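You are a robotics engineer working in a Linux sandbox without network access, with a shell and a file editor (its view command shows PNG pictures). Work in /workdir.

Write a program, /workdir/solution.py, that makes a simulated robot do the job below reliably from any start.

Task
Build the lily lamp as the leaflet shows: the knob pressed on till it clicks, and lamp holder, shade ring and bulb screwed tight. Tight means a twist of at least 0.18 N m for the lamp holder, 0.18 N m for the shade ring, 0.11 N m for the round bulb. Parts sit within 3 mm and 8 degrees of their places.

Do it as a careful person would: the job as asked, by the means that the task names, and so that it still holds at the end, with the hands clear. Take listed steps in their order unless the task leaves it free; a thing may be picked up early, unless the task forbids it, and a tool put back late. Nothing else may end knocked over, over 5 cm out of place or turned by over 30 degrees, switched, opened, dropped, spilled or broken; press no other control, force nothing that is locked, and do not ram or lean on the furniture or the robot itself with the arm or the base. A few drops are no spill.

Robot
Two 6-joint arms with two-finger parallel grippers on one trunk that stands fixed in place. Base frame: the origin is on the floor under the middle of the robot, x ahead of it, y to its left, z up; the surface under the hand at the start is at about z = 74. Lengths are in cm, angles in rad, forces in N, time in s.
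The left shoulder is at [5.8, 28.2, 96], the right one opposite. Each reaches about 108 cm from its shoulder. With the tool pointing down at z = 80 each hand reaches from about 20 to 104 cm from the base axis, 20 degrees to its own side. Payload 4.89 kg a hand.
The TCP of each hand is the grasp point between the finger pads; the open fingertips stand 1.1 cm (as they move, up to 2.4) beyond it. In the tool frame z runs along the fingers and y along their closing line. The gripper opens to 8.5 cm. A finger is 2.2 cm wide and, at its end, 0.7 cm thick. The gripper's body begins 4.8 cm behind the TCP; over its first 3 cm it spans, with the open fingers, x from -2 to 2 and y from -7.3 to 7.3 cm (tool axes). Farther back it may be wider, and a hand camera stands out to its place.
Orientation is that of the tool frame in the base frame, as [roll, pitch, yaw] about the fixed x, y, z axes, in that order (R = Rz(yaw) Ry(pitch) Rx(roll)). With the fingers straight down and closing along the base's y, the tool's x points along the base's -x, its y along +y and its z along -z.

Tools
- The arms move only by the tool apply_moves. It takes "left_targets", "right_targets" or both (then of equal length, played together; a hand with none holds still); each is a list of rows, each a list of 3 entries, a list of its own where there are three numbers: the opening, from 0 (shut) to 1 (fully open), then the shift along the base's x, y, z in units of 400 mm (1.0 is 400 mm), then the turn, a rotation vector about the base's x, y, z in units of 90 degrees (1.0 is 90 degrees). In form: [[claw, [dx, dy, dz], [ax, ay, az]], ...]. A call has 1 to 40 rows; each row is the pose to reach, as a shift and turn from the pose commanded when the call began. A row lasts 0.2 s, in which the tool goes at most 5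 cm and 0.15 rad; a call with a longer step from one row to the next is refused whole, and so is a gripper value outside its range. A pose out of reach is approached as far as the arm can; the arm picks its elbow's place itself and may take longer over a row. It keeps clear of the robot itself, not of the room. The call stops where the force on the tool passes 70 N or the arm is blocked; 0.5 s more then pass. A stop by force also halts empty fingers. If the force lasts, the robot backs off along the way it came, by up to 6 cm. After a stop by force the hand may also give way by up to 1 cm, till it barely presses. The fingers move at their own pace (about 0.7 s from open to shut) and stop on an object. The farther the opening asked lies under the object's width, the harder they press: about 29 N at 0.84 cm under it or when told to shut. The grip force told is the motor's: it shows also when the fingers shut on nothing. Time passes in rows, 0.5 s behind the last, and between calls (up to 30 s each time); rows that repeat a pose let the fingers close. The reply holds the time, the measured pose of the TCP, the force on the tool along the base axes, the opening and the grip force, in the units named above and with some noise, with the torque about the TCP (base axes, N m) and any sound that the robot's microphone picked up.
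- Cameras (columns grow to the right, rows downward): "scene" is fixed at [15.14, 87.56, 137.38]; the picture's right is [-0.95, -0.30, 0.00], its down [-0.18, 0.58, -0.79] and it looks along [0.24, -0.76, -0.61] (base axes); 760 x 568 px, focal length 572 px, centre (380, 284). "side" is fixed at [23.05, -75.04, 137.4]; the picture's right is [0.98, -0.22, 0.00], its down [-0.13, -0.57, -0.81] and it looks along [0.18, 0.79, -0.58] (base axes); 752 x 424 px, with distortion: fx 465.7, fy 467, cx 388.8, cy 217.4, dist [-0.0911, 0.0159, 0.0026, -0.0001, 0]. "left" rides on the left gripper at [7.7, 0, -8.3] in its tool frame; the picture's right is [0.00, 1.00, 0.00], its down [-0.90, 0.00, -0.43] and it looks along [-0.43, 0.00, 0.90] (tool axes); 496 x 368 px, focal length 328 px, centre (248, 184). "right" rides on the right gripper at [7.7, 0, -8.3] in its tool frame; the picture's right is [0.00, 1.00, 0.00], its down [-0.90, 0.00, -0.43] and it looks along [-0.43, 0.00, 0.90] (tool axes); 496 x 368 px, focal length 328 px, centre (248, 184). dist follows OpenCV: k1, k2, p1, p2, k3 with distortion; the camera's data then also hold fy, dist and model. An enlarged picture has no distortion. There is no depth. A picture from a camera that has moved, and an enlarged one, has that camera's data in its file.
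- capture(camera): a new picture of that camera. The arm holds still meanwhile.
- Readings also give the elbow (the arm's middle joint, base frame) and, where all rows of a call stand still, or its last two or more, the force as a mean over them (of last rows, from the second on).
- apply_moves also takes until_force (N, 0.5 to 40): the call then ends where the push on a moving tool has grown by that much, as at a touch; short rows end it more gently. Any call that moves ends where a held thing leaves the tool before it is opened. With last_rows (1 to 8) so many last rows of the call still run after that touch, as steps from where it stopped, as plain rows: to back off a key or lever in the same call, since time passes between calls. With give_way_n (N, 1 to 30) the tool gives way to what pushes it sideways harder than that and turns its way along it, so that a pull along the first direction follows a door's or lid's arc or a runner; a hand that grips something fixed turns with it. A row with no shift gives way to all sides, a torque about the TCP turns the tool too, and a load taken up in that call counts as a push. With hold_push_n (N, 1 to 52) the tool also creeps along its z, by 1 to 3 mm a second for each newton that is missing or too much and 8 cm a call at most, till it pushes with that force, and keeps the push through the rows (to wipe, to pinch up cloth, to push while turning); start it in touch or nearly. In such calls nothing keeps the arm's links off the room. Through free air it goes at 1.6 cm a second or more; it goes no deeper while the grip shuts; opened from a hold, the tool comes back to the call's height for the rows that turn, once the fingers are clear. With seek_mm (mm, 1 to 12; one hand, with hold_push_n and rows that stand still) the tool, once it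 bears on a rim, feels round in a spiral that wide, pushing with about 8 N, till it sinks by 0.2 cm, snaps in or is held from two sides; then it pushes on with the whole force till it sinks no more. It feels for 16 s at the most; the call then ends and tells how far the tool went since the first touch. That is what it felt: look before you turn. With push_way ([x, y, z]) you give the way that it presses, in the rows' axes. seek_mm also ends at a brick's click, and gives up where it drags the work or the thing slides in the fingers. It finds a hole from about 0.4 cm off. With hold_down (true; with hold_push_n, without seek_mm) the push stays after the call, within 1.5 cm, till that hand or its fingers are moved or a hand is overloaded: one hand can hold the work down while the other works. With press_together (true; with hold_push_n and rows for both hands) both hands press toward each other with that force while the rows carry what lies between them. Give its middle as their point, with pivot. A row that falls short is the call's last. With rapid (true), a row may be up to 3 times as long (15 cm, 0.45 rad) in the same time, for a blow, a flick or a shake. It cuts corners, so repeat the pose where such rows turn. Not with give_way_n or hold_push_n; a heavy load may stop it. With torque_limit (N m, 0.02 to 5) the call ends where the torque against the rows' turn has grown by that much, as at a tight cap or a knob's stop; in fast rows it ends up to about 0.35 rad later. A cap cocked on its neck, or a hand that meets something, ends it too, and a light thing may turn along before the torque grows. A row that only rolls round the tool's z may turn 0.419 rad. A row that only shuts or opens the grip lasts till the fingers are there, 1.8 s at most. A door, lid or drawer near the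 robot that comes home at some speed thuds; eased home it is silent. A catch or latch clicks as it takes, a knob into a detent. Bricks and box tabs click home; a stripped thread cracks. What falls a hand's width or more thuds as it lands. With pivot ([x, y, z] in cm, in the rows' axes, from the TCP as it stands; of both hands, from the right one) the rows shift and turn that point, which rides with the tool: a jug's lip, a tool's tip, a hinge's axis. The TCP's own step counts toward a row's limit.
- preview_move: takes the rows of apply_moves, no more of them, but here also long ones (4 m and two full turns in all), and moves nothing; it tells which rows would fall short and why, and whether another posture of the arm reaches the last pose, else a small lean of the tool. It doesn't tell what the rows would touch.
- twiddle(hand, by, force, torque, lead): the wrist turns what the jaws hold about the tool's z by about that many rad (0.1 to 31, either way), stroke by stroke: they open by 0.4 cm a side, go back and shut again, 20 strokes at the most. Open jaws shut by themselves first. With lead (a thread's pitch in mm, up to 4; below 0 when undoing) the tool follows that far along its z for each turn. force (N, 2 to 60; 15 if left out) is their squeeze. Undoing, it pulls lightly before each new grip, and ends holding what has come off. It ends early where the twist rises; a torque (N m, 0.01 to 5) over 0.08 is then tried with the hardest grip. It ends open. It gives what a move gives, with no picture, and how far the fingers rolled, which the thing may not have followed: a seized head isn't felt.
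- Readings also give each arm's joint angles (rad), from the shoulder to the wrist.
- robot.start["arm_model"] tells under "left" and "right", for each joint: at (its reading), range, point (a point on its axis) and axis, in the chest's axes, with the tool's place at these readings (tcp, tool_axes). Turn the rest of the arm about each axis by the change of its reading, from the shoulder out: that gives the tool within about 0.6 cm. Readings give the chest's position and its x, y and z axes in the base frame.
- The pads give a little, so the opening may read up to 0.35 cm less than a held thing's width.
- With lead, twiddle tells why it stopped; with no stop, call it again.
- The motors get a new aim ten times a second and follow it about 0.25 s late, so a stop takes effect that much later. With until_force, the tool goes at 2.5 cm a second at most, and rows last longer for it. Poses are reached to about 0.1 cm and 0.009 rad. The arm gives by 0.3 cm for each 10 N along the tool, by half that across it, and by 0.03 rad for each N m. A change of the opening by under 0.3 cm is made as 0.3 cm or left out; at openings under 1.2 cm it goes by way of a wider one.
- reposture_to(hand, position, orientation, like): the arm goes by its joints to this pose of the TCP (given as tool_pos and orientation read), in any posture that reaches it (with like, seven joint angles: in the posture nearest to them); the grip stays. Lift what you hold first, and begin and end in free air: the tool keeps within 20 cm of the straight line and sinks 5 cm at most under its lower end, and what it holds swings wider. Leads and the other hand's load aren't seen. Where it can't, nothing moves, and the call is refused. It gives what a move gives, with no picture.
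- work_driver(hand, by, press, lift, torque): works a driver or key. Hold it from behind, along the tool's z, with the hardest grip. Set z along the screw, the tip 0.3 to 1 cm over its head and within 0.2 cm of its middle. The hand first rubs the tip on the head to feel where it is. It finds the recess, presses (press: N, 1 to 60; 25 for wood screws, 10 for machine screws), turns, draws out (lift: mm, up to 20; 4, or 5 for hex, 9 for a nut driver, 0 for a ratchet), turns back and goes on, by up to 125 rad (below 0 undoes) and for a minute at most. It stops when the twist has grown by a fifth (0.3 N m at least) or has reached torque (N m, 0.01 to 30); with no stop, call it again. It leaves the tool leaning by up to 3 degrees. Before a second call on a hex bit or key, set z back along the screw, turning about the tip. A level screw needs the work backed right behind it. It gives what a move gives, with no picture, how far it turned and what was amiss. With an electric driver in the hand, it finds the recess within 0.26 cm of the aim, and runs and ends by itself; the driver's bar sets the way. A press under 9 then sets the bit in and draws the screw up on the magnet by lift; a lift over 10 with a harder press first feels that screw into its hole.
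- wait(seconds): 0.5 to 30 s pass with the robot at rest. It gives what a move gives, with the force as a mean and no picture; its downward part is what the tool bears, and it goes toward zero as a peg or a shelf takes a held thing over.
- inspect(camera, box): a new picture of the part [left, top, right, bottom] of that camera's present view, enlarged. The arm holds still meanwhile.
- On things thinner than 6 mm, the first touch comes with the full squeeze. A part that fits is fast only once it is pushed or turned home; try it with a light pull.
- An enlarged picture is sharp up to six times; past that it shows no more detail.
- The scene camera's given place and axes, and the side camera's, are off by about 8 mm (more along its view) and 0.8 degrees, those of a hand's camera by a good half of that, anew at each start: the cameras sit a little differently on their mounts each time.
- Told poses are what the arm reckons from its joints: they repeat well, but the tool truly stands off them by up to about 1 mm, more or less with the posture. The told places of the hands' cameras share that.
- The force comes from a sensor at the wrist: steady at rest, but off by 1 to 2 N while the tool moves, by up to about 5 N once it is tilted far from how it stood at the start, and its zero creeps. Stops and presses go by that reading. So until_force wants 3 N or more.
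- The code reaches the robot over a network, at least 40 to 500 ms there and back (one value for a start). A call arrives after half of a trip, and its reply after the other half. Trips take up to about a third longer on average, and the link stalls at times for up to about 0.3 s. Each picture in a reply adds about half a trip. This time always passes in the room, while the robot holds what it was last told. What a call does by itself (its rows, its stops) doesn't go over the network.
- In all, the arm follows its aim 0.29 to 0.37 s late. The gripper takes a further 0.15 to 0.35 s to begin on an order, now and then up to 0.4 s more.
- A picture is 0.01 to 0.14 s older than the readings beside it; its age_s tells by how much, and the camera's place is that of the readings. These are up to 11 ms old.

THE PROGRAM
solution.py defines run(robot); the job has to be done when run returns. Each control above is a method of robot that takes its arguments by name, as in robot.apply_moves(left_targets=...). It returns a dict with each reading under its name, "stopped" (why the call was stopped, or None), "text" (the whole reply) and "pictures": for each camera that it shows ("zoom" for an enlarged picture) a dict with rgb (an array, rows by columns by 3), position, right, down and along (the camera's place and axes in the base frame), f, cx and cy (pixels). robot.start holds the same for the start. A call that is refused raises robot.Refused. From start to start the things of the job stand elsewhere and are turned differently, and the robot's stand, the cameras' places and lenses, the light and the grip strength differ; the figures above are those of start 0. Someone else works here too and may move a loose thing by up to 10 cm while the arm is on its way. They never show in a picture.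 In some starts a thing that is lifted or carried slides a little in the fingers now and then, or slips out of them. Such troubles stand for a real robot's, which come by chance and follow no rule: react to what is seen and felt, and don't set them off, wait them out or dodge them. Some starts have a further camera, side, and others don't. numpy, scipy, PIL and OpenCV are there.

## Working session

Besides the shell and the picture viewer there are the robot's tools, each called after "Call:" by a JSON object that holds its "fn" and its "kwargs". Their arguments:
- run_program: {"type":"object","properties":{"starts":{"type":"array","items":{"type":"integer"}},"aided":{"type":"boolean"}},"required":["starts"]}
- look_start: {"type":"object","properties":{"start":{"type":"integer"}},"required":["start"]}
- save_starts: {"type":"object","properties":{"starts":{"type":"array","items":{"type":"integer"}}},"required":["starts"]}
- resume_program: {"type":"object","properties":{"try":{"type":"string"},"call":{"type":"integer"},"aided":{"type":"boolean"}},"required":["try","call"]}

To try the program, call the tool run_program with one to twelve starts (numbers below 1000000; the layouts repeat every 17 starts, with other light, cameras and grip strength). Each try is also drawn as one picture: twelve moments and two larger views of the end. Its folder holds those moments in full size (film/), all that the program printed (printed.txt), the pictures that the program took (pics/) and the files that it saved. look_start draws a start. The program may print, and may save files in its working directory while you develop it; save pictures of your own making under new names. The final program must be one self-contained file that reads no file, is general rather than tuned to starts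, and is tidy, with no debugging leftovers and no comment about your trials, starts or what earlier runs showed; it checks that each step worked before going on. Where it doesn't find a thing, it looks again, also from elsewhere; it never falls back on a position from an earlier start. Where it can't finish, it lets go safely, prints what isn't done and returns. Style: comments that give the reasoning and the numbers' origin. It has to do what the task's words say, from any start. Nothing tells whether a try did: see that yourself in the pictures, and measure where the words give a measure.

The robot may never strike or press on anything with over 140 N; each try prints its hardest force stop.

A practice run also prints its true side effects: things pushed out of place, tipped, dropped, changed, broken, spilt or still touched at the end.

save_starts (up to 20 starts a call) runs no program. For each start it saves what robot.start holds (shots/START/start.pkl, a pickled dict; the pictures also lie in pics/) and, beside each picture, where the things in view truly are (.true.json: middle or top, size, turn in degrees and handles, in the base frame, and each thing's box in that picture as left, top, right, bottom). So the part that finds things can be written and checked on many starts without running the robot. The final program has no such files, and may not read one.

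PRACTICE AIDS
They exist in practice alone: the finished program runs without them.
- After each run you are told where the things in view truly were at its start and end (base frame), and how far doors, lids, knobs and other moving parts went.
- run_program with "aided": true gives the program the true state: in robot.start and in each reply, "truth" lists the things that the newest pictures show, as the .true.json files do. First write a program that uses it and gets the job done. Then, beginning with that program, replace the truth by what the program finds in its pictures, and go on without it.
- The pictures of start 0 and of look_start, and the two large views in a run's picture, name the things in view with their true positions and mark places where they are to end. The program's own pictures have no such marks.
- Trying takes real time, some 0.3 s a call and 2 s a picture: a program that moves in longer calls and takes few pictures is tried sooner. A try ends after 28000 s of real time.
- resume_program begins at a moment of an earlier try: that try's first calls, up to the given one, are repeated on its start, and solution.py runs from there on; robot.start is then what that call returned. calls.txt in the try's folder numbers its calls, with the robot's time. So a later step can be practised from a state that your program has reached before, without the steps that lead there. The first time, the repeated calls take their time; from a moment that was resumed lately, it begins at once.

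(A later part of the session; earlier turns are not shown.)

```bash
cd /workdir; cat dev/src/40_find.py dev/src/45_lamp.py
```

```text
# ------------------------------------------------------------------ finding things

def find_board(views):
    """The board's pose from overviews: the rectangle of its size that is yellower within than without."""
    share = np.linspace(-1, 1, 25)[:, None]
    sides = [(np.array(normal), np.array(normal[::-1])) for normal in ((1, 0), (-1, 0), (0, 1), (0, -1))]
    rim = np.vstack([(normal + share * along) * BOARD_HALF for normal, along in sides])
    outward = np.repeat([normal for normal, _ in sides], len(share), axis=0)
    places = np.stack(np.meshgrid(np.arange(30.0, 90), np.arange(-25.0, 30)), -1).reshape(-1, 1, 2)
    best, board = 0.0, None
    for yaw in np.arange(-12, 13, 3) * DEG:
        score = 0
        for view in views:
            yellow = np.where(view.fingers, np.nan, cv2.blur(view.tones[..., 2], (5, 5)))
            samples = []
            for aside in (-1.5, 1.5):
                flat = places + (rim + aside * outward) @ rot((0, 0, yaw))[:2, :2].T
                pixels = view.project(np.dstack([flat, np.full(flat.shape[:2], BOARD_LEVEL)])).astype(np.float32)
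                samples.append(cv2.remap(yellow, pixels, None, cv2.INTER_NEAREST, borderValue=np.nan))
            score = score + np.nan_to_num(np.clip(samples[0] - samples[1], -0.35, 0.35)).mean(1)
        if score.max() > best:
            best, board = score.max(), upright((*places[score.argmax(), 0], BOARD_LEVEL), yaw)
    # The step to the table is 0.35, and two overviews see most of the rim.
    return fit_board(views, board, (1.5, 0.7, 0.4)) if best > 0.15 else None


def fit_board(views, board, reaches):
    def placed(x):
        return shift(x[0], x[1]) @ board @ spin(z=x[2])

    return placed(fit_edges(lambda x: [(view, BOARD, placed(x), ()) for view in views], (2, 2, 0.05), reaches)[0])


def balance(view, board):
    """Learns a camera's colours from the board and from the table at its ends. The white
    whorl differs from the table by so little that it has to be told relative to that."""
    camera, outside = view.camera, np.abs(view.over(board, BOARD_LEVEL)) - BOARD_HALF
    on_board = (outside.max(-1) < -1.5) & ~view.fingers
    wood = on_board & (norm(view.tones[..., 1:] - np.median(view.tones[on_board], axis=0)[1:]) < 0.06)
    camera.gains = BOARD_RGB / np.median(view.rgb[wood], axis=0)
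    table = (np.abs(outside.max(-1) - 3) < 1.5) & (view.paint_distances["table"] < 3) & (view.rgb.max(-1) < 240)
    if table.sum() > 300:
        offset = (np.median(view.colours()[table], axis=0) - PAINTS["table"][0]) * [0, 1, 1]
        camera.paints.update({name: (PAINTS[name][0] + offset, PAINTS[name][1]) for name in ("table", "white")})


def ground_level(board, points):
    """The height of what lies under these points: the board or the table."""
    on_board = np.all(np.abs(carry(inverse(board), points)[..., :2]) < BOARD_HALF, axis=-1)
    return np.where(on_board, BOARD_LEVEL, TABLE_LEVEL)


@functools.lru_cache(maxsize=None)
def attitudes(kind):
    """Rotations about 18 degrees apart that cover all ways for a part to stand, lean or lie."""
    spins = np.arange(0, kind.period - 1e-6, min(kind.period / 6, 15 * DEG)) if kind.period else [0.0]
    return np.array([rot((tilt * np.cos(way), tilt * np.sin(way), 0)) @ rot((0, 0, turn)) for tilt in kind.tilts
                     for way in np.linspace(0, TURN, max(1, round(20 * np.sin(tilt))), endpoint=False)
                     for turn in spins])


def about_middle(kind, axes, middles):
    """The poses of a part with these axes and middles."""
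    poses = np.tile(np.eye(4), (len(axes), 1, 1))
    poses[:, :3, :3], poses[:, :3, 3] = axes, middles - axes @ kind.shape.middle
    return poses


def depth_below_middle(kind, axes):
    return -((kind.shape.points - kind.shape.middle) @ axes[..., 2, :].T).min(0)


def match_outlines(view, likeness, kind, poses, slack):
    """How well a part's outline at each of these poses, which share their middle, matches the likeness,
    at the best shift of up to slack (in part radii). Half of a score is for standing out against a band
    around it, half for leaving nothing nearby unexplained. Gives the scores and the shifts in pixels."""
    shape, size = kind.shape, 14     # the picture is scaled till the part's radius is 14 pixels
    middle = carry(inverse(view.eye) @ poses[0], shape.middle)
    centre, scale = view.pixels(middle), shape.radius * view.focal / middle[2] / size
    half, slack = size + 6, int(slack * size)
    steps = scale * np.arange(-half - slack, half + slack + 1)
    window = cv2.remap(cv2.GaussianBlur(likeness, (0, 0), 0.4 * scale),
                       (np.dstack(np.meshgrid(steps, steps)) + centre).astype(np.float32), None,
                       cv2.INTER_LINEAR, borderValue=UNSEEN)
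    side = 2 * half + 1
    patches = np.lib.stride_tricks.sliding_window_view(window, (side, side)).reshape(-1, side * side)

    M = (inverse(view.eye) @ poses).astype(np.float32)
    cloud = kind.coloured(shape.radius / size / 1.5).astype(np.float32)
    pixels = view.pixels(cloud @ M[:, :3, :3].transpose(0, 2, 1) + M[:, None, :3, 3])
    column, row = np.moveaxis(np.clip(np.round((pixels - centre) / scale) + half, 2, side - 3).astype(int), -1, 0)
    within = np.zeros((len(poses), side, side), np.uint8)
    within[np.arange(len(poses))[:, None], row, column] = 1
    band = cv2.dilate(within.reshape(-1, side), np.ones((5, 5))).reshape(within.shape) - within
    within, band = (mask.reshape(len(poses), -1).astype(np.float32) for mask in (within, band))
    contrast = (within / within.sum(1, keepdims=True) - band / band.sum(1, keepdims=True)) @ patches.T
    within -= within.mean(1, keepdims=True)
    spread = norm(within)[:, None]
    scores = (contrast + within @ patches.T / spread / np.maximum(spread, side * patches.std(1))) / 2
    row, column = np.divmod(scores.argmax(1), 2 * slack + 1)
    return scores.max(1), scale * (np.stack([column, row], 1) - slack)


def colour_share(thing, views, board, screens):
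    """How much the pictures have a thing's own colour where they should show it, from 0 to 1."""
    kind, values = thing.kind, []
    points = carry(thing.pose, kind.coloured(kind.shape.radius / 12))
    for view in views:
        column, row = np.round(view.project(points[view.shows(points, [thing.model] + screens)])).astype(int).T
        values.extend(view.likeness(kind, board)[row, column])
    return np.mean(values) if values else 0.0


def guesses(view, likeness, kind, pixel, level):
    """The best (score, thing) near a pixel for each of the ways to rest on a level:
    upright, leaning, lying and upside down."""
    axes = attitudes(kind)
    heights = level + depth_below_middle(kind, axes)
    poses = about_middle(kind, axes, view.on_level(pixel, heights[0]))
    scores, shifts = match_outlines(view, likeness, kind, poses, 0.6)
    ways = np.digitize(np.arccos(np.clip(axes[:, 2, 2], -1, 1)), np.array([9, 45, 135]) * DEG)
    found = []
    for way in np.unique(ways):
        i = np.where(ways == way, scores, -1).argmax()
        middle = view.on_level(pixel + shifts[i], heights[i])
        found.append((scores[i], Thing(kind, pose(middle - axes[i] @ kind.shape.middle, axes[i]))))
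    return found


def spots(view, likeness, kind, level, count):
    """The pixels that stand out most in the likeness, at the size of this kind of part."""
    radius = kind.shape.radius * view.focal / (view.eye[2, 3] - level)
    shrink = max(1.0, radius / 6)
    small = cv2.resize(likeness, None, fx=1 / shrink, fy=1 / shrink, interpolation=cv2.INTER_AREA)
    near, far = (cv2.GaussianBlur(small, (0, 0), share * radius / shrink) for share in (0.55, 1.5))
    response = near - far
    peaks = np.argwhere((response >= cv2.dilate(response, np.ones((7, 7)))) & (response > 0.06))
    peaks = peaks[np.argsort(-response[tuple(peaks.T)])[:count]]
    return (peaks[:, ::-1] + 0.5) * shrink - 0.5


def fit_thing(thing, views, screens, doubt, reaches, frame=None):
    """Moves a thing till its edges fit, and tells how well they do. The doubts are for shifts along
    and turns about the axes of the frame, which is upright in the thing's middle if not given."""
    frame = pose(thing.middle) if frame is None else frame
    within = inverse(frame) @ thing.pose

    def placed(x):
        return frame @ pose(x[:3], rot(x[3:])) @ within

    x, worth = fit_edges(lambda x: [(view, thing.kind.shape, placed(x), screens) for view in views], doubt, reaches)
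    return Thing(thing.kind, placed(x)), (worth.mean() if len(worth) > 10 else 0.0)


def search(views, kind, count, board, known):
    """Looks through pictures from above for so many parts of a kind, beside the known things."""
    found = []
    for view in views:
        likeness = view.likeness(kind, board)
        likeness[view.covered([thing.model for thing in known])] = 0.1
        # Beyond the table's near edge, 5 cm from the board's, floor and stand mimic dark parts.
        beyond = view.over(board, TABLE_LEVEL)[..., 0] < -BOARD_HALF[0] - 5
        likeness[beyond] = np.minimum(likeness[beyond], UNSEEN)
        for pixel in spots(view, likeness, kind, BOARD_LEVEL, count + 2):
            level = float(ground_level(board, view.on_level(pixel, BOARD_LEVEL)))
            for score, thing in guesses(view, likeness, kind, pixel, level):
                # Most parts rest the usual way, and the leaflet behind the board has pictures of them all.
                unusual = abs(tilt_of(thing.pose) - kind.tilts[0]) > 0.1
                behind = carry(inverse(board), thing.middle)[0] > BOARD_HALF[0]
                found.append((score - 0.06 * unusual - 0.25 * behind, view, thing))
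    chosen = []
    for score, view, thing in sorted(found, key=lambda entry: -entry[0]):
        if score > 0.3 and len(chosen) < count and all(
                norm(thing.middle - other.middle) > max(2.1, 0.7 * kind.shape.radius) for other in chosen):
            lean = 1e-3 if tilt_of(thing.pose) < 0.1 else 0.1
            chosen.append(fit_thing(thing, [view], [], (0.5, 0.5, 0.05, lean, lean, 0.1), (0.4, 0.2))[0])
    return chosen


def suggestions(views, maps, kind, middle):
    """A few clearly different poses for a part near a middle that match its outline in all views."""
    axes, total, normal, pull = attitudes(kind), 0, 0, 0
    for view, likeness in zip(views, maps):
        scores, shifts = match_outlines(view, likeness, kind, about_middle(kind, axes, middle), 0.7)
        rays = view.rays(view.project(middle) + shifts)
        across = np.eye(3) - rays[:, :, None] * rays[:, None]
        total, normal, pull = total + scores / len(views), normal + across, pull + across @ view.eye[:3, 3]
    poses = about_middle(kind, axes, np.linalg.solve(normal, pull[..., None])[..., 0])    # where the rays meet
    telling, chosen = ([0, 2] if kind is LEAF else [2]), []
    for i in np.argsort(-total):
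        if len(chosen) < 5 and total[i] > total.max() - 0.2 and all(
                (axes[i] * T[:3, :3]).sum(0)[telling].min() < np.cos(30 * DEG) for T in chosen):
            chosen.append(poses[i])
    return [Thing(kind, T) for T in chosen]


def measure(thing, views, board, others):
    """A part's exact pose from close pictures out of different directions, or None if they
    don't show it. Every way to rest is tried, since from above they look much alike."""
    kind, screens = thing.kind, [other.model for other in others]
    maps = [np.where(v.covered(screens), UNSEEN, v.likeness(kind, board)) for v in views]

    def judged(guess, reaches):
        fitted, worth = fit_thing(guess, views, screens, (0.5, 0.5, 0.5, 0.2, 0.2, 0.2), reaches)
        outline = np.mean([match_outlines(v, m, kind, fitted.pose[None], 0.15)[0][0] for v, m in zip(views, maps)])
        return worth + outline, outline, fitted

    tries = [judged(guess, (0.6, 0.3, 0.15, 0.08, 0.05)) for guess in suggestions(views, maps, kind, thing.middle)]
    _, outline, best = max(tries, key=lambda entry: entry[0])
    if tilt_of(best.pose) > 4 * DEG:
        # A shadow's edge can hold a tilted part's fit off by some degrees; new starts shake it loose.
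        tries += [judged(best.swivelled(turn), (0.3, 0.15, 0.08, 0.05))
                  for turn in 10 * DEG * np.vstack([np.eye(3), -np.eye(3)])]
        _, outline, best = max(tries, key=lambda entry: entry[0])
    return settle(best, views, board, screens) if outline > 0.25 else None


def resting(kind, axes, place, level):
    """A part with these axes, its middle over a place and its lowest point on a level."""
    middle = np.append(place[:2], level + depth_below_middle(kind, axes))
    return Thing(kind, pose(middle - axes @ kind.shape.middle, axes))


def settle(thing, views, board, screens):
    """Pictures from above tell tilt and height least well. So a part that is close to
    standing or lying flat on the board or the table is taken to do just that."""
    kind = thing.kind
    if kind.reversible and tilt_of(thing.pose) > np.pi / 2:
        thing = thing.upended()
    globe = carry(thing.pose, GLOBE_HEIGHT * UP)
    if kind is BULB and norm(globe - carry(board @ STAND_PLACE, GLOBE_HEIGHT * UP)) < 0.7:
        thing = Thing(kind, pose(globe - GLOBE_HEIGHT * UP))    # the stand hides the cap, which would tell the tilt
    tilt, cloud = tilt_of(thing.pose), thing.cloud()
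    levels = np.unique(ground_level(board, cloud))
    level = levels[np.abs(levels - cloud[:, 2].min()).argmin()]
    flat = kind.lying if len(levels) == 1 and abs(tilt - kind.lying) < 14 * DEG else 0.0
    axes = rot(unit(between(UP, thing.pose[:3, 2])) * (flat - tilt)) @ thing.pose[:3, :3]
    settled = resting(kind, axes, thing.middle, level)
    if (not flat and tilt > 4 * DEG) or abs(settled.middle[2] - thing.middle[2]) > 0.35:    # it leans on something
        return thing
    return fit_thing(settled, views, screens, (0.2, 0.2, 1e-4, 1e-5, 1e-5, 0.1), (0.15, 0.08, 0.04))[0]


# ---------------------------------------------------------------- finding the lamp

def assembled(foot, mounted):
    """The lamp's things in the base frame, from the foot's pose and the parts in its frame."""
    return [Thing(FOOT, foot)] + [Thing(part.kind, foot @ part.pose) for part in mounted]


def mean_over(views, maps, points, poses):
    """For each pose, the mean of the views' maps over the points that ride on it."""
    places = points @ poses[:, :3, :3].transpose(0, 2, 1) + poses[:, None, :3, 3]
    samples = np.array([cv2.remap(values, view.project(places).astype(np.float32), None, cv2.INTER_LINEAR,
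                                  borderValue=np.nan) for view, values in zip(views, maps)])
    seen = np.isfinite(samples).sum((0, 2))
    return np.nansum(samples, (0, 2)) / np.maximum(seen, len(points))


def lamp_likeness(views, board, things, poses, screens=()):
    """How well each pose of the lamp puts these things of it onto their own colours. Only the
    points count that the screens, (shape, pose) pairs, leave in sight from high above."""
    eye, scores, weights = inverse(shift(z=50) @ spin(x=np.pi)), [], []
    for thing in things:
        points = carry(thing.pose, thing.kind.coloured(0.5))
        if screens:
            points = points[~hidden(carry(eye, points), triangles_of(screens, eye))]
        if len(points):
            scores.append(mean_over(views, [view.likeness(thing.kind, board) for view in views],
                                    points[::len(points) // 80 + 1], poses))
            weights.append(len(points))
    return np.average(scores, axis=0, weights=weights)


def find_lamp(views, board, mounted, yaw):
    """The foot's pose to a centimetre, from overviews of the board; None if they don't show it."""
    xs, ys = (np.arange(-half, half) for half in BOARD_HALF)
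    poses = np.array([upright(carry(board, (x, y, 0)), yaw) for x in xs for y in ys])
    things = assembled(np.eye(4), mounted)
    broad = [thing for thing in things if thing.kind in (FOOT, CALYX, *WHORLS)]
    scores = lamp_likeness(views, board, broad, poses, [thing.model for thing in things])
    return poses[scores.argmax()] if scores.max() > 0.45 else None


def find_lamp_yaw(views, board, foot, mounted):
    """The foot's pose with its turn. On the bare foot only the knob's shaft tells that: a small
    spot that is less olive than what is round it, and unlike glare is so from every side."""
    poses = np.array([foot @ spin(z=turn) for turn in np.arange(0, 360, 2) * DEG])
    if mounted:
        telling = [part for part in mounted if part.kind in (KNOB, LEAF)]
        return poses[lamp_likeness(views, board, telling, poses).argmax()]
    maps = []
    for view in views:
        olive, scale = view.likeness(FOOT, board), view.focal / norm(view.eye[:3, 3] - foot[:3, 3])
        maps.append(cv2.GaussianBlur(olive, (0, 0), 0.7 * scale) - cv2.GaussianBlur(olive, (0, 0), 0.15 * scale))
    return poses[mean_over(views, maps, SHAFT + np.outer((0.4, 0.7, 1.0), UP) * SHAFT_LENGTH, poses).argmax()]


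def fit_lamp(views, foot, mounted, screens, doubt, reaches):
    """Shifts and turns the lamp till the edges of its fast parts fit; tells how well they do."""
    def placed(x):
        return shift(*x[:3]) @ foot @ spin(z=x[3])

    def scene(x):
        things = assembled(placed(x), mounted)
        return [(view, *thing.model, [other.model for other in things if other is not thing] + screens)
                for view in views for thing in things if thing.kind in (FOOT, KNOB, HOLDER)]

    x, worth = fit_edges(scene, doubt, reaches)
    return placed(x), worth


def calibrate(views, foot, reaches):
    """Sets a camera's mount from its pictures of the bare foot, and gives the foot's pose. The
    mount is told to be off by some 5 mm and 0.5 degrees; rolling the hand tells that from the foot's place."""
    camera, start = views[0].camera, views[0].camera.mount

    def scene(x):
        camera.mount = start @ pose(x[:3], rot(x[3:6]))
        return [(view, FOOT.shape, shift(x[6], x[7]) @ foot @ spin(z=x[8]), ()) for view in views]

    x, worth = fit_edges(scene, [0.5] * 3 + [0.01] * 3 + [1, 1, 0.05], reaches)
    return scene(x)[0][2], (worth.mean() if len(worth) else 0.0)
```

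```bash
cd /workdir; cat dev/src/50_plan.py dev/src/55_load.py
```

```text
# ------------------------------------------------------------------ keeping clear

CORNERS = np.array(list(itertools.product((-1, 1), repeat=3)))
JOINT_RADIUS = 6.0      # of balls round the joints of the wrist
LEAST_ROOM = 0.3        # three times the error of the arm and of what is measured


def box_distances(coordinates, gap):
    """How far each of the hand's boxes is from points, whose x, y and z in the tool's frame are given."""
    middles, halves = hand_boxes(round(gap, 1))
    return np.sqrt(sum(np.maximum(np.abs(along - middle[:, None]) - half[:, None], 0) ** 2
                       for along, middle, half in zip(coordinates, middles.T, halves.T)))


class Room:
    """What the hand must keep clear of. The fingertips may come close to what they work
    on (near); everything else of the hand, and all other things (far), want more room."""

    def __init__(self, board, near, far):
        self.board = board
        rim = BOARD.cloud(0.4)
        rim = rim[(rim[:, 2] == 0) & np.any(np.abs(rim[:, :2]) > BOARD_HALF - 0.01, axis=1)]
        close = np.vstack([carry(board, rim)] + [thing.cloud() for thing in near])
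        self.points = np.asfortranarray(np.vstack([close] + [thing.cloud() for thing in far]))
        self.is_near = np.arange(len(self.points)) < len(close)
        self.tree = cKDTree(self.points)

    def headroom(self, points):
        """How far points are from the ground and from the zones of things that aren't measured:
        the leaflet, which leans back from just behind the board and ends at z = 100.5; the potted
        flowers beyond the board's far right corner; and the robot's own trunk, a beam that ends
        at x = 16 and z = 80, with the arms' bases on its ends and a mast behind its middle."""
        x, y, _ = np.moveaxis(carry(inverse(self.board), points), -1, 0)
        z = points[..., 2]
        leaflet = np.maximum(0.89 * (BOARD_HALF[0] + 0.5 + 0.5 * (z - TABLE_LEVEL) - x), z - 101.5)
        flowers = np.max([24 - x, y + 46, z - 110], axis=0)
        between_bases = np.minimum(20 - np.abs(points[..., 1]), np.minimum(z - 80, points[..., 0]))
        trunk = np.max([points[..., 0] - 16, z - 112, between_bases], axis=0)
        return np.min([z - ground_level(self.board, points), leaflet, flowers, trunk], axis=0)

    def hand_room(self, T, gap):
        """The room round the hand at T, up to 4 cm; below zero if even the fingertips lack theirs."""
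        middles, halves = hand_boxes(round(gap, 1))
        free = self.headroom(carry(T, middles[:, None] + halves[:, None] * CORNERS)).min(1)
        tips, rest = free[:4].min(), min(free[4:].min(), 4.0)
        x, y, z = local = (T[:3, :3].T @ (self.points - T[:3, 3]).T).astype(np.float32)
        around = (np.abs(x - 2) < 12) & (np.abs(y) < 12) & (np.abs(z + 13) < 20)
        if around.any():
            distances = box_distances(local[:, around], gap)
            to_tips, near = distances[:4].min(0), self.is_near[around]
            tips = min(tips, to_tips[near].min(initial=4))
            rest = min(rest, to_tips[~near].min(initial=4), distances[4:].min())
        return rest if tips > 0.08 else -1.0

    def way_room(self, poses, gap):
        """The least room round the hand along a way."""
        least = np.inf
        for T in poses:
            least = min(least, self.hand_room(T, gap))
            if least < LEAST_ROOM:
                break
        return least

    def placing_room(self, Q, kind):
        """The least room round a hand that sets a part down at Q, opens and rises."""
        return min(self.hand_room(Q, width_of(kind)), self.way_room(above(Q), width_of(kind) + PLAY))

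    def room_for(self, points):
        return min(self.tree.query(points, distance_upper_bound=8)[0].min(), self.headroom(points).min())

    def suits(self, arm, T):
        """Whether the arm reaches T with its wrist clear."""
        return arm.reaches(T) and self.room_for(arm.solve(T)[1]) > JOINT_RADIUS

    def allows(self, hand, goal):
        """Whether a hand, with its load as that sits now, can set this down at a goal and let go."""
        Q = goal @ inverse(hand.load.pose)
        return all(self.suits(hand, T) for T in above(Q)) and self.placing_room(Q, hand.load.kind) >= LEAST_ROOM


# ---------------------------------------------------------------- planning a grip

# For each kind: the width that the pads close on; the heights on the part, best first, that the pads'
# lowest corner may come down to (over the petals' necks, over the holder's flange); and the directions
# in which they can close (on a whorl between the petals).
ALL_ROUND, BETWEEN_PETALS = np.arange(0, 360, 15), np.arange(30, 360, 60)
GRIPS = {KNOB: (2.2, (0.3,), ALL_ROUND), SLEEVE: (2.18, (0.7, 0.3), ALL_ROUND),
         LEAF: (2.37, (0.2, 0.45), ALL_ROUND), CALYX: (2.58, (0.5,), np.arange(0, 360, 18)),
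         HOLDER: (2.76, (2.2,), ALL_ROUND), RING: (4.16, (0.25, 0.5), ALL_ROUND),
         BULB: (2 * GLOBE_RADIUS, (GLOBE_HEIGHT - 1,), ALL_ROUND),
         **dict.fromkeys(WHORLS, (4.1, (0.5,), BETWEEN_PETALS))}
PLAY = 0.9              # how much wider than a part the fingers open
STEEPEST = 65 * DEG     # beyond this lean the wrist comes down to the table


def width_of(kind):
    return GRIPS[kind][0]


def grip(kind, closing, lean, floor, lying):
    """The tool's pose in a part's frame: closing across its axis in the given direction, and
    leaning from that axis about the closing line."""
    tip, slant = tip_reach(width_of(kind)), abs(lean)
    axes = spin(z=closing - np.pi / 2) @ spin(y=-lean) @ FINGERS_DOWN
    if kind is BULB:
        return shift(z=GLOBE_HEIGHT) @ axes @ shift(z=GLOBE_HEIGHT - floor - tip)
    if slant > np.pi / 2:
        return kind.turned_over @ grip(kind, -closing, np.sign(lean) * (np.pi - slant), 0.3, lying)
    # A leaning pad covers most of a low hub if its lowest corner is near the part's axis. On a lying
    # part its other corner (the pad is 2.2 wide) has to stay 0.2 over the ground.
    aside = max(0.3, 1.1 - 1.55 * slant, (2.2 * np.cos(slant) - width_of(kind) / 2 + 0.2) if lying else 0)
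    corners = carry(axes, [(-1.1, 0, tip), (1.1, 0, tip)])
    lowest, other = corners[np.argsort(corners[:, 2])]
    return pose(unit((lowest - other) * [1, 1, 0]) * aside + floor * UP - lowest) @ axes


def grips(kind, tilt, straight):
    """All grips on a part that is so tilted, each with a cost. A straight grip has the tool along its axis."""
    _, floors, closings = GRIPS[kind]
    leans = [0.0] if straight else np.unique(np.round(np.append(np.arange(-170, 180, 10) * DEG, [tilt, -tilt]), 3))
    rolls = np.arange(-90, 90, 30) * DEG if kind is BULB and not straight else [0.0]    # a ball takes any
    for closing, lean, roll, (rank, floor) in itertools.product(closings * DEG, leans, rolls, enumerate(floors)):
        askew = abs(np.cos(closing)) * (kind is LEAF)       # closing square to its blade leaves that most room
        yield 0.15 * rank + 0.3 * abs(roll) + askew, grip(kind, closing, lean, floor, tilt > 60 * DEG) @ spin(z=roll)


def spares_petals(kind, G):
    """Whether the shut fingers touch only the hub. If they met a petal, they would turn the part."""
    cloud = kind.shape.cloud(0.15)
    reach = norm(cloud[:, :2])
    petals = cloud[(reach > width_of(kind) / 2 + 0.1) & (reach < 4.5)]
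    return not kind.period or box_distances(carry(inverse(G), petals).T, width_of(kind)).min() > 0.08


def grip_centre(kind):
    """The place on a part's axis that lies between the pads."""
    floor = GRIPS[kind][1][0]
    return UP * (GLOBE_HEIGHT if kind is BULB else (floor + min(kind.height, floor + 2)) / 2)


def squared(thing):
    """The frame to lay grips out in. A round part's is turned so that x points downhill, which makes
    one closing line level."""
    T = thing.pose
    downhill = np.arctan2(T[1, 2], T[0, 2]) * (norm(T[:2, 2]) > 0.01)
    return T if thing.kind.period else upright(T[:3, 3], downhill) @ spin(y=tilt_of(T))


def lean_of(tool):
    return np.pi - tilt_of(tool)


def way_in(P, threaded):
    """The poses on the way to a grip P: a start, a place to look from, and one just over it.
    The way runs along the fingers, or along the rod if the part is threaded onto that."""
    over = shift(z=2) @ P
    return [shift(z=back) @ over if threaded else over @ shift(z=-back) for back in (9, 4.5, 0)]


def above(T, heights=(0, 1.5, 3.5, 6, 9, 12, 16)):
    return [shift(z=height) @ T for height in heights]


class Plan:
    """A hand, a part with the tool's pose on it (both in the base frame), and where the part goes."""

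    def __init__(self, arm, thing, pick, goal, cost):
        self.arm, self.thing, self.pick, self.goal, self.cost = arm, thing, pick, goal, cost


def best_plan(arms, thing, goals, pick_room, place_room, lamp_room, straight=False, shunned=()):
    """The cheapest grip that can take a thing and bring it to one of the goal poses, or None.
    Leaning costs, so does little room, and so does reaching over to the other arm's side.

    The goals differ only by turns about the upright. pick_room has the thing in it; lamp_room and
    place_room haven't. Plans like the shunned ones are passed over."""
    kind, gap, T = thing.kind, width_of(thing.kind) + PLAY, squared(thing)
    options = []
    for cost, G in grips(kind, tilt_of(T), straight):
        at_pick, at_goal = lean_of(T @ G), lean_of(goals[0] @ G)
        if max(at_pick, at_goal) < STEEPEST:
            # Fingers that close on a slope push the part along before they both hold it.
            options.append((cost + at_pick ** 2 + at_goal ** 2 + at_goal + 2 * (T @ G)[2, 1] ** 2, G))

    rooms = {}

    def room_to_place(Q):
        key = np.round(Q, 2).tobytes()
        if key not in rooms:
            rooms[key] = place_room.placing_room(Q, kind)
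        return rooms[key]

    best = None
    for cost, G in sorted(options, key=lambda option: option[0]):
        if best and cost + 0.15 > best.cost:
            break
        if not spares_petals(kind, G) or not any(room_to_place(goal @ G) >= LEAST_ROOM for goal in goals):
            continue
        P = T @ G
        path = way_in(P, thing.threaded)
        path += above(path[0], (4, 8, 13))
        able = [arm for arm in arms if all(pick_room.suits(arm, X) for X in [P] + path[:4])
                and not any(plan.arm is arm and norm(rotvec(P @ inverse(plan.pick))) < 0.3
                            and norm(P[:3, 3] - plan.pick[:3, 3]) < 2 for plan in shunned)]
        room = pick_room.way_room([P] + path, gap) if able else 0
        if room < LEAST_ROOM or not (thing.threaded or all(
                lamp_room.room_for(carry(X @ inverse(P), thing.cloud(0.6))) > 0.2 for X in path)):
            continue
        for arm, goal in itertools.product(able, goals):
            Q = goal @ G
            total = (cost + 0.3 / min(room, 2) + 0.01 * max(0, arm.sign * P[1, 3] + 5))
            if (best and total + 0.15 > best.cost) or not arm.reaches(Q):
                continue
            if room_to_place(Q) < LEAST_ROOM:
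                continue
            rolls = np.array([arm.roll_at(P), arm.roll_at(Q)])      # near its stop the wrist has no play left
            total += 0.3 / min(room_to_place(Q), 2) + 0.01 * np.ptp(rolls) + 0.3 * max(0, np.abs(rolls).max() - 2.5)
            if (best is None or total < best.cost) and all(place_room.suits(arm, X) for X in above(Q, (0, 16))):
                best = Plan(arm, Thing(kind, T, thing.threaded), P, goal, total)
    return best


def alike(kind, T):
    """The poses in which a part would look as it does at T; for a round part, a choice of them."""
    return [T @ spin(z=turn) for turn in np.arange(0, TURN - 1e-6, kind.period or 15 * DEG)]


# ------------------------------------------------------------- a part in the fingers

def slips(kind):
    """Ways for a part to have moved in the fingers, in a frame with y along the closing line and z along
    the part. The pads keep it centred between them and, unless it is a ball, square to them."""
    moves = [shift(x=0.4), shift(z=0.4)] + [spin(y=swing) for swing in (0.15, 0.35, 0.7)]
    if kind is BULB:
        moves += [spin(x=0.15), spin(x=0.35)]
    if kind.period:
        moves += [spin(z=0.1), spin(z=0.2), spin(z=0.35)]
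    return moves + [inverse(move) for move in moves]


def fit_load(part, own, side, screens):
    """Fits a held part to the picture of its hand's own camera and to one from the side.
    Gives the part and how well its edges fit."""
    kind, closing = part.kind, own.tool[:3, 1]
    across = unit(np.cross(closing, part.pose[:3, 2]))
    frame = pose(carry(part.pose, grip_centre(kind)), np.stack([across, closing, np.cross(across, closing)], 1))
    ray, behind_hand = unit(frame[:3, 3] - own.eye[:3, 3]), screens + [(hand_shape(own.gap, whole=True), own.tool)]
    # The last four are the pictures' own errors: the first tells the distance only by the part's
    # size, to about 1.5 mm, and the second is off by as much as the other arm is.
    doubt = (0.2, 0.02, 0.2, 0.06 if kind is BULB else 0.005, 0.06, 0.1, 0.15, 0.06, 0.06, 0.06)

    def fitted(slip):
        def moved(x):
            return slip @ pose(x[:3], rot(x[3:6]))

        def scene(x):
            T = frame @ moved(x) @ inverse(frame) @ part.pose
            return [(own, kind.shape, pose(x[6] * ray) @ T, screens), (side, kind.shape, pose(x[7:]) @ T, behind_hand)]

        x, worth = fit_edges(scene, doubt, (0.3, 0.15, 0.08, 0.04))
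        return (worth.mean() if len(worth) > 10 else 0.0), moved(x)

    worth, slip = fitted(np.eye(4))
    for _ in range(3):
        better, other = max((fitted(slip @ move) for move in slips(kind)), key=lambda entry: entry[0])
        if better < worth + 0.02:
            break
        worth, slip = better, other
    # Unless the part has plainly slid, the distance at which it was taken is better than both.
    if norm(slip[:3, 3]) < 0.2:
        along = ray @ frame[:3, :3]
        slip = pose(-along * (along @ slip[:3, 3])) @ slip
    else:
        worth, slip = fitted(slip)
    return Thing(kind, frame @ slip @ inverse(frame) @ part.pose), worth
```

```bash
cd /workdir; cat dev/src/60_bench.py
```

```text
# --------------------------------------------------------------------- the leaflet

class Step:
    """A step of the leaflet. Heights are those of the part's underside over the foot's: where it sits,
    and where it first meets a rim or its thread. Its turn (degrees) is set ahead by the drag that is
    to come. A screwed part has a twist that the task asks for and a twist to aim at."""

    def __init__(self, kind, height, entry, yaw=0, drag=0, place=(0, 0), twist=None):
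        self.kind, self.twist, self.depth, self.drag = kind, twist, entry - height, drag * DEG
        self.seat = upright((*place, height), (yaw + drag) * DEG)


# The turns are read off the leaflet's view from above, relative to the knob. Screwing the holder and
# the ring drags the parts under them along by a few degrees, the topmost most.
# The twists aim at least 0.06 N m over what is asked, four times the noise in reading them. The holder
# gets the most: ring and bulb pass their twist on to it, and if it gave way it would take the whorls round.
HOLDER_TOP = 14.2 + HOLDER.height
STEPS = [Step(KNOB, FOOT_TOP, FOOT_TOP + SHAFT_LENGTH, place=SHAFT[:2]),
         Step(SLEEVE, 2.2, ROD_TOP), Step(LEAF, 5.0, ROD_TOP, yaw=200, drag=1),
         Step(SLEEVE, 6.2, ROD_TOP), Step(LEAF, 9.0, ROD_TOP, yaw=20, drag=2),
         Step(SLEEVE, 10.2, ROD_TOP), Step(CALYX, 13.0, ROD_TOP, drag=2),
         Step(HOLDER, 14.2, 14.7, twist=(0.18, 0.34)),
         Step(LARGE, 14.8, HOLDER_TOP, drag=2), Step(MEDIUM, 16.0, HOLDER_TOP, yaw=30, drag=2.5),
         Step(SMALL, 17.2, HOLDER_TOP, drag=3.5),
         Step(RING, 18.4, 18.9, twist=(0.18, 0.245)), Step(BULB, 17.5, 18.35, twist=(0.11, 0.17))]

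# Large parts of a plain colour are looked for first, so that they can't be taken for smaller ones.
SEARCH_ORDER = (*WHORLS, CALYX, LEAF, BULB, HOLDER, RING, KNOB, SLEEVE)

# From here, beside its parking place, the right hand's camera can be turned on any place over the board.
LOOKOUT = np.array([46.0, -60.0, 112.0])


# ------------------------------------------------------------ looking at the bench

class Hand(Arm):
    """An arm with its camera, and with its load: a thing whose pose is told in the tool's frame."""

    def __init__(self, link, side):
        super().__init__(link, side)
        self.camera, self.load = Camera(), None
        self.home = self.rolled(pose(PARKING * self.mirror) @ FINGERS_DOWN, 0)

    def held(self, tool):
        return Thing(self.load.kind, tool @ self.load.pose)

    def look(self, at=None, half=None):
        """A picture; if a place is given, enlarged to reach half cm above and below it."""
        if at is None:
            picture = self.link.call("capture", camera=self.side)["pictures"][self.side]
        else:
            seen = carry(inverse(self.pose @ self.camera.mount), at)
            size = PICTURE_SIZE * np.clip(2 * PICTURE_FOCAL * half / seen[2] / PICTURE_SIZE[1], 1 / SHARPEST_ZOOM, 1)
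            corner = np.clip((PICTURE_SIZE - size) / 2 + PICTURE_FOCAL * seen[:2] / seen[2], 0, PICTURE_SIZE - size)
            box = np.concatenate([corner, corner + size]).astype(int).tolist()
            picture = self.link.call("inspect", camera=self.side, box=box)["pictures"]["zoom"]
        return View(self.camera, picture, self.pose, self.gap)

    def gaze(self, at, distance, bearing, slant, pixel=(248, 130)):
        """The tool's pose for a look at a place, from a bearing and so far off the upright. The
        usual pixel lies clear of the fingers, 16 degrees from their direction."""
        T = upright((0, 0, 0), bearing + np.pi) @ spin(y=16 * DEG - slant) @ FINGERS_DOWN
        ray = unit(np.append((pixel - PICTURE_SIZE / 2) / PICTURE_FOCAL, 1))
        return shift(*(at - carry(T @ self.camera.mount, distance * ray))) @ T


class Bench:
    """What is known of the board, the lamp and the loose parts, and the looks that find it out."""

    def __init__(self, link):
        self.hands = [Hand(link, side) for side in ("left", "right")]
        self.board = self.foot = None
        self.mounted = []           # the parts on the lamp, in the foot's frame
        self.loose = []
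        self.sighted_by = None      # the hand that has last measured the lamp's place
        self.astray = False         # whether the lamp wasn't where it was expected

    @property
    def lamp(self):
        return assembled(self.foot, self.mounted)

    @property
    def fixtures(self):
        return [Thing(kind, self.board @ T) for kind, T in FIXTURES]

    @property
    def stand(self):
        return self.fixtures[0]

    @property
    def coming(self):
        """The next step's part in its place, as a list. It is kept clear of, as it may already be there."""
        return [Thing(step.kind, self.foot @ step.seat) for step in STEPS[len(self.mounted):][:1]]

    def others(self, thing):
        return [other for other in self.lamp + self.coming + self.fixtures + self.loose if other is not thing]

    def around(self, thing, loose):
        """The things that may hide this one or be taken for it; not the foot, if it lies on that."""
        on_foot = int(norm((thing.middle - self.foot[:3, 3])[:2]) < FOOT_RADIUS)
        return [other for other in self.lamp[on_foot:] + self.fixtures + loose
                if other is not thing and norm(other.middle - thing.middle) < 25]

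    def missing(self, kind):
        """How many parts of a kind are still needed and haven't been found."""
        return (sum(step.kind is kind for step in STEPS[len(self.mounted):])
                - sum(thing.kind is kind for thing in self.loose))

    # ---- getting about

    def travel(self, hand, B):
        """Straight up, across and straight down to B. The way across is over the lamp's top,
        so it stays free even if somebody has moved things. The other hand makes room first."""
        for other in self.hands:
            if other is not hand:
                self.park(other)
        self.cross(hand, B)

    def park(self, hand):
        if norm(hand.pose[:3, 3] - hand.home[:3, 3]) > 2:
            self.cross(hand, hand.home)

    def cross(self, hand, B):
        """Takes the first free way to B that is all within the arm's reach, or else the one that is most so."""
        A, room = hand.pose, Room(self.board, [], self.lamp + self.coming + self.loose)
        below = max(T[2, 3] - hand.held(T).cloud()[:, 2].min() for T in (A, B)) if hand.load else 0
        lowest = max(thing.cloud()[:, 2].max() for thing in self.lamp + self.coming) + max(below, 3) + 2

        def free(T):
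            return (room.hand_room(T, hand.gap) > 1 and room.room_for(hand.solve(T)[1]) > JOINT_RADIUS
                    and (not hand.load or room.room_for(hand.held(T).cloud(0.6)) > 1))

        ways = []
        for height in lowest + np.arange(0, 25, 4):
            for (up, out), (down, back) in itertools.product(hand.climbs(A, height), hand.climbs(B, height)):
                across = hand.arc((up + out)[-1], (down + back)[-1])
                if across and all(map(free, out + across + back)):
                    ways.append(up + out + across + (down + back)[-2::-1] + [B])
                    if all(map(hand.reaches, ways[-1])):
                        return hand.follow(ways[-1])
        if not ways:
            raise OutOfReach(f"the {hand.side} arm has no free way")
        return hand.follow(min(ways, key=lambda way: sum(not hand.reaches(T) for T in way)))

    def close_views(self, hands, at, half, marks, screens, slant):
        """Two enlarged pictures of a place by one hand, from at least 28 degrees apart. The marks should show
        past the screens; the first picture is taken near the given slant. The hand stays back where it must."""
        room, options = Room(self.board, [], self.others(None)), []
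        tilts, bearings = np.arange(0, 60, 15) * DEG, np.arange(0, 360, 30) * DEG
        for hand, back, tilt, bearing in itertools.product(hands, (0, 10, 20), tilts, bearings):
            T = hand.gaze(at, max(24, 3 * half) + back, bearing, tilt)
            if hand.reaches(T):
                to_camera = inverse(T @ hand.camera.mount)
                unseen = hidden(carry(to_camera, marks), triangles_of([thing.model for thing in screens], to_camera))
                options.append((3 * unseen.mean() + 0.06 * back + 0.02 * hand.sign * at[1], tilt, hand, T))
        views, roll = [], 0.0
        for wanted in (slant, 30 * DEG):
            options.sort(key=lambda o: o[0] + abs(o[1] - wanted) + 0.1 * abs(o[2].roll_at(o[3]) - roll))
            for _, _, hand, T in options:
                way = unit((T @ hand.camera.mount)[:3, 3] - at)
                if any(view.camera is not hand.camera or way @ unit(view.eye[:3, 3] - at) > np.cos(28 * DEG)
                       for view in views):
                    continue
                if all(room.suits(hand, X) and room.hand_room(X, hand.gap) > 2.5 for X in above(T, (0, 4, 8))):
                    with contextlib.suppress(OutOfReach):
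                        self.travel(hand, T)
                        views.append(hand.look(at, half))
                        roll = hand.roll
                        break
        return views

    def side_view(self, hand, at, half):
        """A picture of what a hand holds, which the other hand takes from its own side."""
        other = next(other for other in self.hands if other is not hand)
        way = LOOKOUT * other.mirror - at
        T = other.gaze(at, norm(way), np.arctan2(way[1], way[0]), np.arccos(unit(way)[2]))
        other.swing(T)
        view = other.look(at, half)
        other.swing(other.home)
        return view

    # ---- the first look

    def find_workplace(self):
        """Finds the board and the foot from high above, where nothing can be in the arms' way."""
        for x in (56, 44, 68):
            views = []
            for hand in self.hands:
                T = hand.gaze(np.array([x, 4 - 24 * hand.sign, BOARD_LEVEL]), 66, -hand.sign * np.pi / 2, 0)
                hand.go(raised(hand.pose, 112))
                hand.swing(T)
                views.append(hand.look())
            self.board = find_board(views)
            if self.board is not None:
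                for view in views:
                    balance(view, self.board)
                self.foot = find_lamp(views, self.board, [], 0.0)
            if self.foot is not None:
                return
        raise Setback("the board with the lamp's foot isn't to be seen")

    def calibrate_camera(self, hand):
        """Six looks at the foot, at other rolls, distances, slants and places in the picture."""
        at, views = carry(self.foot, 6 * UP), []
        room = Room(self.board, [], self.lamp)
        looks = ((-2.4, 27, 16, (248, 130)), (-0.8, 36, 16, (130, 110)), (0.8, 27, 16, (330, 130)),
                 (2.4, 36, 16, (248, 170)), (0, 30, 36, (248, 130)), (0, 30, -4, (248, 130)))
        for roll, distance, slant, pixel in looks:
            side = hand.rolled(pose(at + 20 * UP) @ FINGERS_DOWN, roll)[:3, 0]
            T = hand.gaze(at, distance, np.arctan2(side[1], side[0]), slant * DEG, pixel)
            T = raised(T, BOARD_LEVEL + ROD_TOP + 6)
            if room.suits(hand, T) and room.hand_room(T, hand.gap) > 2:
                self.travel(hand, T)
                views.append(hand.look(at, 8))
        if len(views) < 3:
            raise Setback(f"the {hand.side} arm can't get over the foot")
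        foot, _ = calibrate(views, self.foot, (1.0, 0.6, 0.3, 0.15))
        foot, worth = calibrate(views, find_lamp_yaw(views, self.board, foot, []), (0.15, 0.07, 0.04))
        if worth < 0.45:
            hand.camera.mount, self.foot = NOMINAL_MOUNT, None
            raise Setback(f"the foot's pictures don't fit the {hand.side} camera")
        self.foot, self.sighted_by = foot, hand

    # ---- taking stock

    def survey(self, places, height):
        """Pictures straight down on these places of the board's frame."""
        views = []
        for x, y in places:
            at = carry(self.board, (x, y, 0))
            hand = self.hands[int(y < 0)]
            for bearing in hand.sign * np.array([-90, 180, 90, 0]) * DEG:
                T = hand.gaze(at, height, bearing, 0)
                if hand.reaches(T):
                    self.travel(hand, T)
                    views.append(hand.look())
                    break
        return views

    def lamp_views(self, hand):
        """Close pictures that show the knob's place and the lamp's top, if any can."""
        things = self.lamp + self.coming
        top = max(ROD_TOP, *(thing.pose[2, 3] - BOARD_LEVEL + thing.kind.height for thing in things))
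        marks = carry(self.foot, [SHAFT + 1.8 * UP, (0, 0, top + 0.2)])
        return self.close_views([hand], carry(self.foot, 0.5 * top * UP), 0.7 * top, marks, things, 30 * DEG)

    def sight_lamp(self, hand, screens=()):
        """Measures the lamp's place with the hand that is to work on it, so that most
        of that arm's own error cancels. Gives the pictures."""
        views, foot = self.lamp_views(hand), self.foot
        if self.astray:
            foot, _ = fit_lamp(views, foot, [], [], (1, 1, 0.01, 0.01), (1.0, 0.6, 0.3, 0.15))
            foot = find_lamp_yaw(views, self.board, foot, self.mounted)
        foot, worth = fit_lamp(views, foot, self.mounted, [thing.model for thing in screens],
                               (0.3, 0.3, 0.003, 0.05), (0.4, 0.2, 0.1, 0.05))
        self.correct_foot(foot, len(worth) > 50 and worth.mean() > 0.4)
        self.sighted_by = hand
        return views

    def correct_foot(self, foot, fits):
        """Takes a new measure of the foot's pose. Two pictures tell its turn by the knob, and only to about
        2 degrees, far worse than the six of the calibration. So a smaller change is taken for noise."""
        self.astray = not fits
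        if self.astray:
            raise Setback("the lamp isn't where it was")
        turn = wrap(yaw_of(foot) - yaw_of(self.foot))
        told = bool(self.mounted) and abs(turn) > 2.5 * DEG
        self.foot = upright((*foot[:2, 3], BOARD_LEVEL), yaw_of(self.foot) + turn * told)

    def find_threaded(self, views, rises=(0,)):
        """The next step's part if close pictures of the lamp show it there, at whatever turn and
        at one of these heights over its place; else None."""
        part, screens, best, found = self.coming[0], [thing.model for thing in self.lamp], 0.0, None
        for rise, turn in itertools.product(rises, np.arange(0, part.kind.period + 1e-6, 12 * DEG)):
            seen, worth = fit_thing(Thing(part.kind, part.pose @ upright(rise * UP, turn)), views, screens,
                                    (0.1, 0.1, 0.3, 0.03, 0.03, 0.1), (0.5, 0.3, 0.15, 0.08, 0.05))
            # Either test alone can be passed by what is on the lamp already.
            if worth > 0.38 and tilt_of(seen.pose) < 6 * DEG and norm((seen.pose - part.pose)[:2, 3]) < 0.4:
                share = colour_share(seen, views, self.board, screens)
                if share > 0.35 and worth + share > best:
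                    best, found = worth + share, Thing(part.kind, seen.pose, threaded=True)
            if best > 1.3:
                break
        return found

    def examine(self, guess, beside, known):
        """A loose part's exact pose from close by, or None if it isn't there. known are the parts as they were."""
        cloud, near = guess.cloud(0.6), self.around(guess, beside)
        views = self.close_views(self.hands, guess.middle, guess.kind.shape.radius + 1.5,
                                 cloud[::len(cloud) // 30 + 1], self.lamp + near, 0.0)
        thing = measure(guess, views, self.board, near) if len(views) == 2 else None
        if thing and thing.kind.reversible and thing.pose[:3, 2] @ self.top_of(thing, known) < 0:
            return thing.upended()
        return thing

    def top_of(self, thing, known):
        """Roughly where the top of a part points that looks the same from both ends; it should go on the way
        up that it was laid out. It points as it last did; if the part is new, upward, or away from the board
        that it has toppled off."""
        like = [other for other in known if other.kind is thing.kind and abs(other.pose[:3, 2] @ thing.pose[:3, 2]) > 0.7]
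        if like:
            return min(like, key=lambda other: norm(other.middle - thing.middle)).pose[:3, 2]
        place = carry(inverse(self.board), thing.middle)[:2]
        return UP + self.board[:3, :2] @ unit(place - np.clip(place, -BOARD_HALF, BOARD_HALF))

    def take_stock(self):
        """Finds the lamp and measures all parts that are still to go onto it. What a
        round of pictures doesn't show is sought in the next, from other places."""
        known, self.loose, step = self.loose, [], STEPS[len(self.mounted)]
        rounds = (([(-4, y) for y in (42, 24, 6, -6, -24, -42)], 42),
                  ([(x, y) for y in (50, 30, 12, -12, -30, -50) for x in (-16, 10)], 42),
                  ([(x, y) for y in (60, 20, -20, -60) for x in (-10, 20)], 56))
        for number, (places, height) in enumerate(rounds):
            views = self.survey(places, height)
            if number == 0:
                self.board = fit_board(views, self.board, (1.0, 0.4, 0.2))
                close = self.find_lamp_again(views)
                self.loose += filter(None, [self.find_threaded(close)])
            elif number == 1 and self.missing(step.kind):       # it may be stuck on its way down
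                self.loose += filter(None, [self.find_threaded(close, np.arange(0.8, step.depth + 0.4, 0.8))])
            guesses, lamp = [], self.lamp[int(number > 0):]     # from the second round on, also on the foot
            for kind in filter(self.missing, SEARCH_ORDER):
                guesses += search(views, kind, self.missing(kind), self.board, lamp + self.loose + guesses)
            guesses.sort(key=lambda guess: guess.middle[1])
            while guesses:
                thing = self.examine(guesses.pop(), self.loose + guesses, known)
                if thing:
                    self.loose.append(thing)
            if len(self.loose) >= len(STEPS) - len(self.mounted):
                return

    def find_lamp_again(self, views):
        """Finds the lamp in pictures from above, measures its place, and gives the close pictures of it."""
        foot = find_lamp(views, self.board, self.mounted, yaw_of(self.foot))
        if foot is None and self.astray:
            raise Setback("the lamp isn't to be seen")
        foot = self.foot if foot is None else foot      # the close pictures will tell
        hand = self.hands[int(foot[1, 3] < 0)]
        if self.astray or norm(foot[:2, 3] - self.foot[:2, 3]) > 1.5:
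            self.foot, self.astray = foot, bool(self.mounted)
            if not self.mounted:    # only the calibration tells the turn as finely as the knob needs it
                self.calibrate_camera(hand)
        return self.sight_lamp(hand, self.coming)
```

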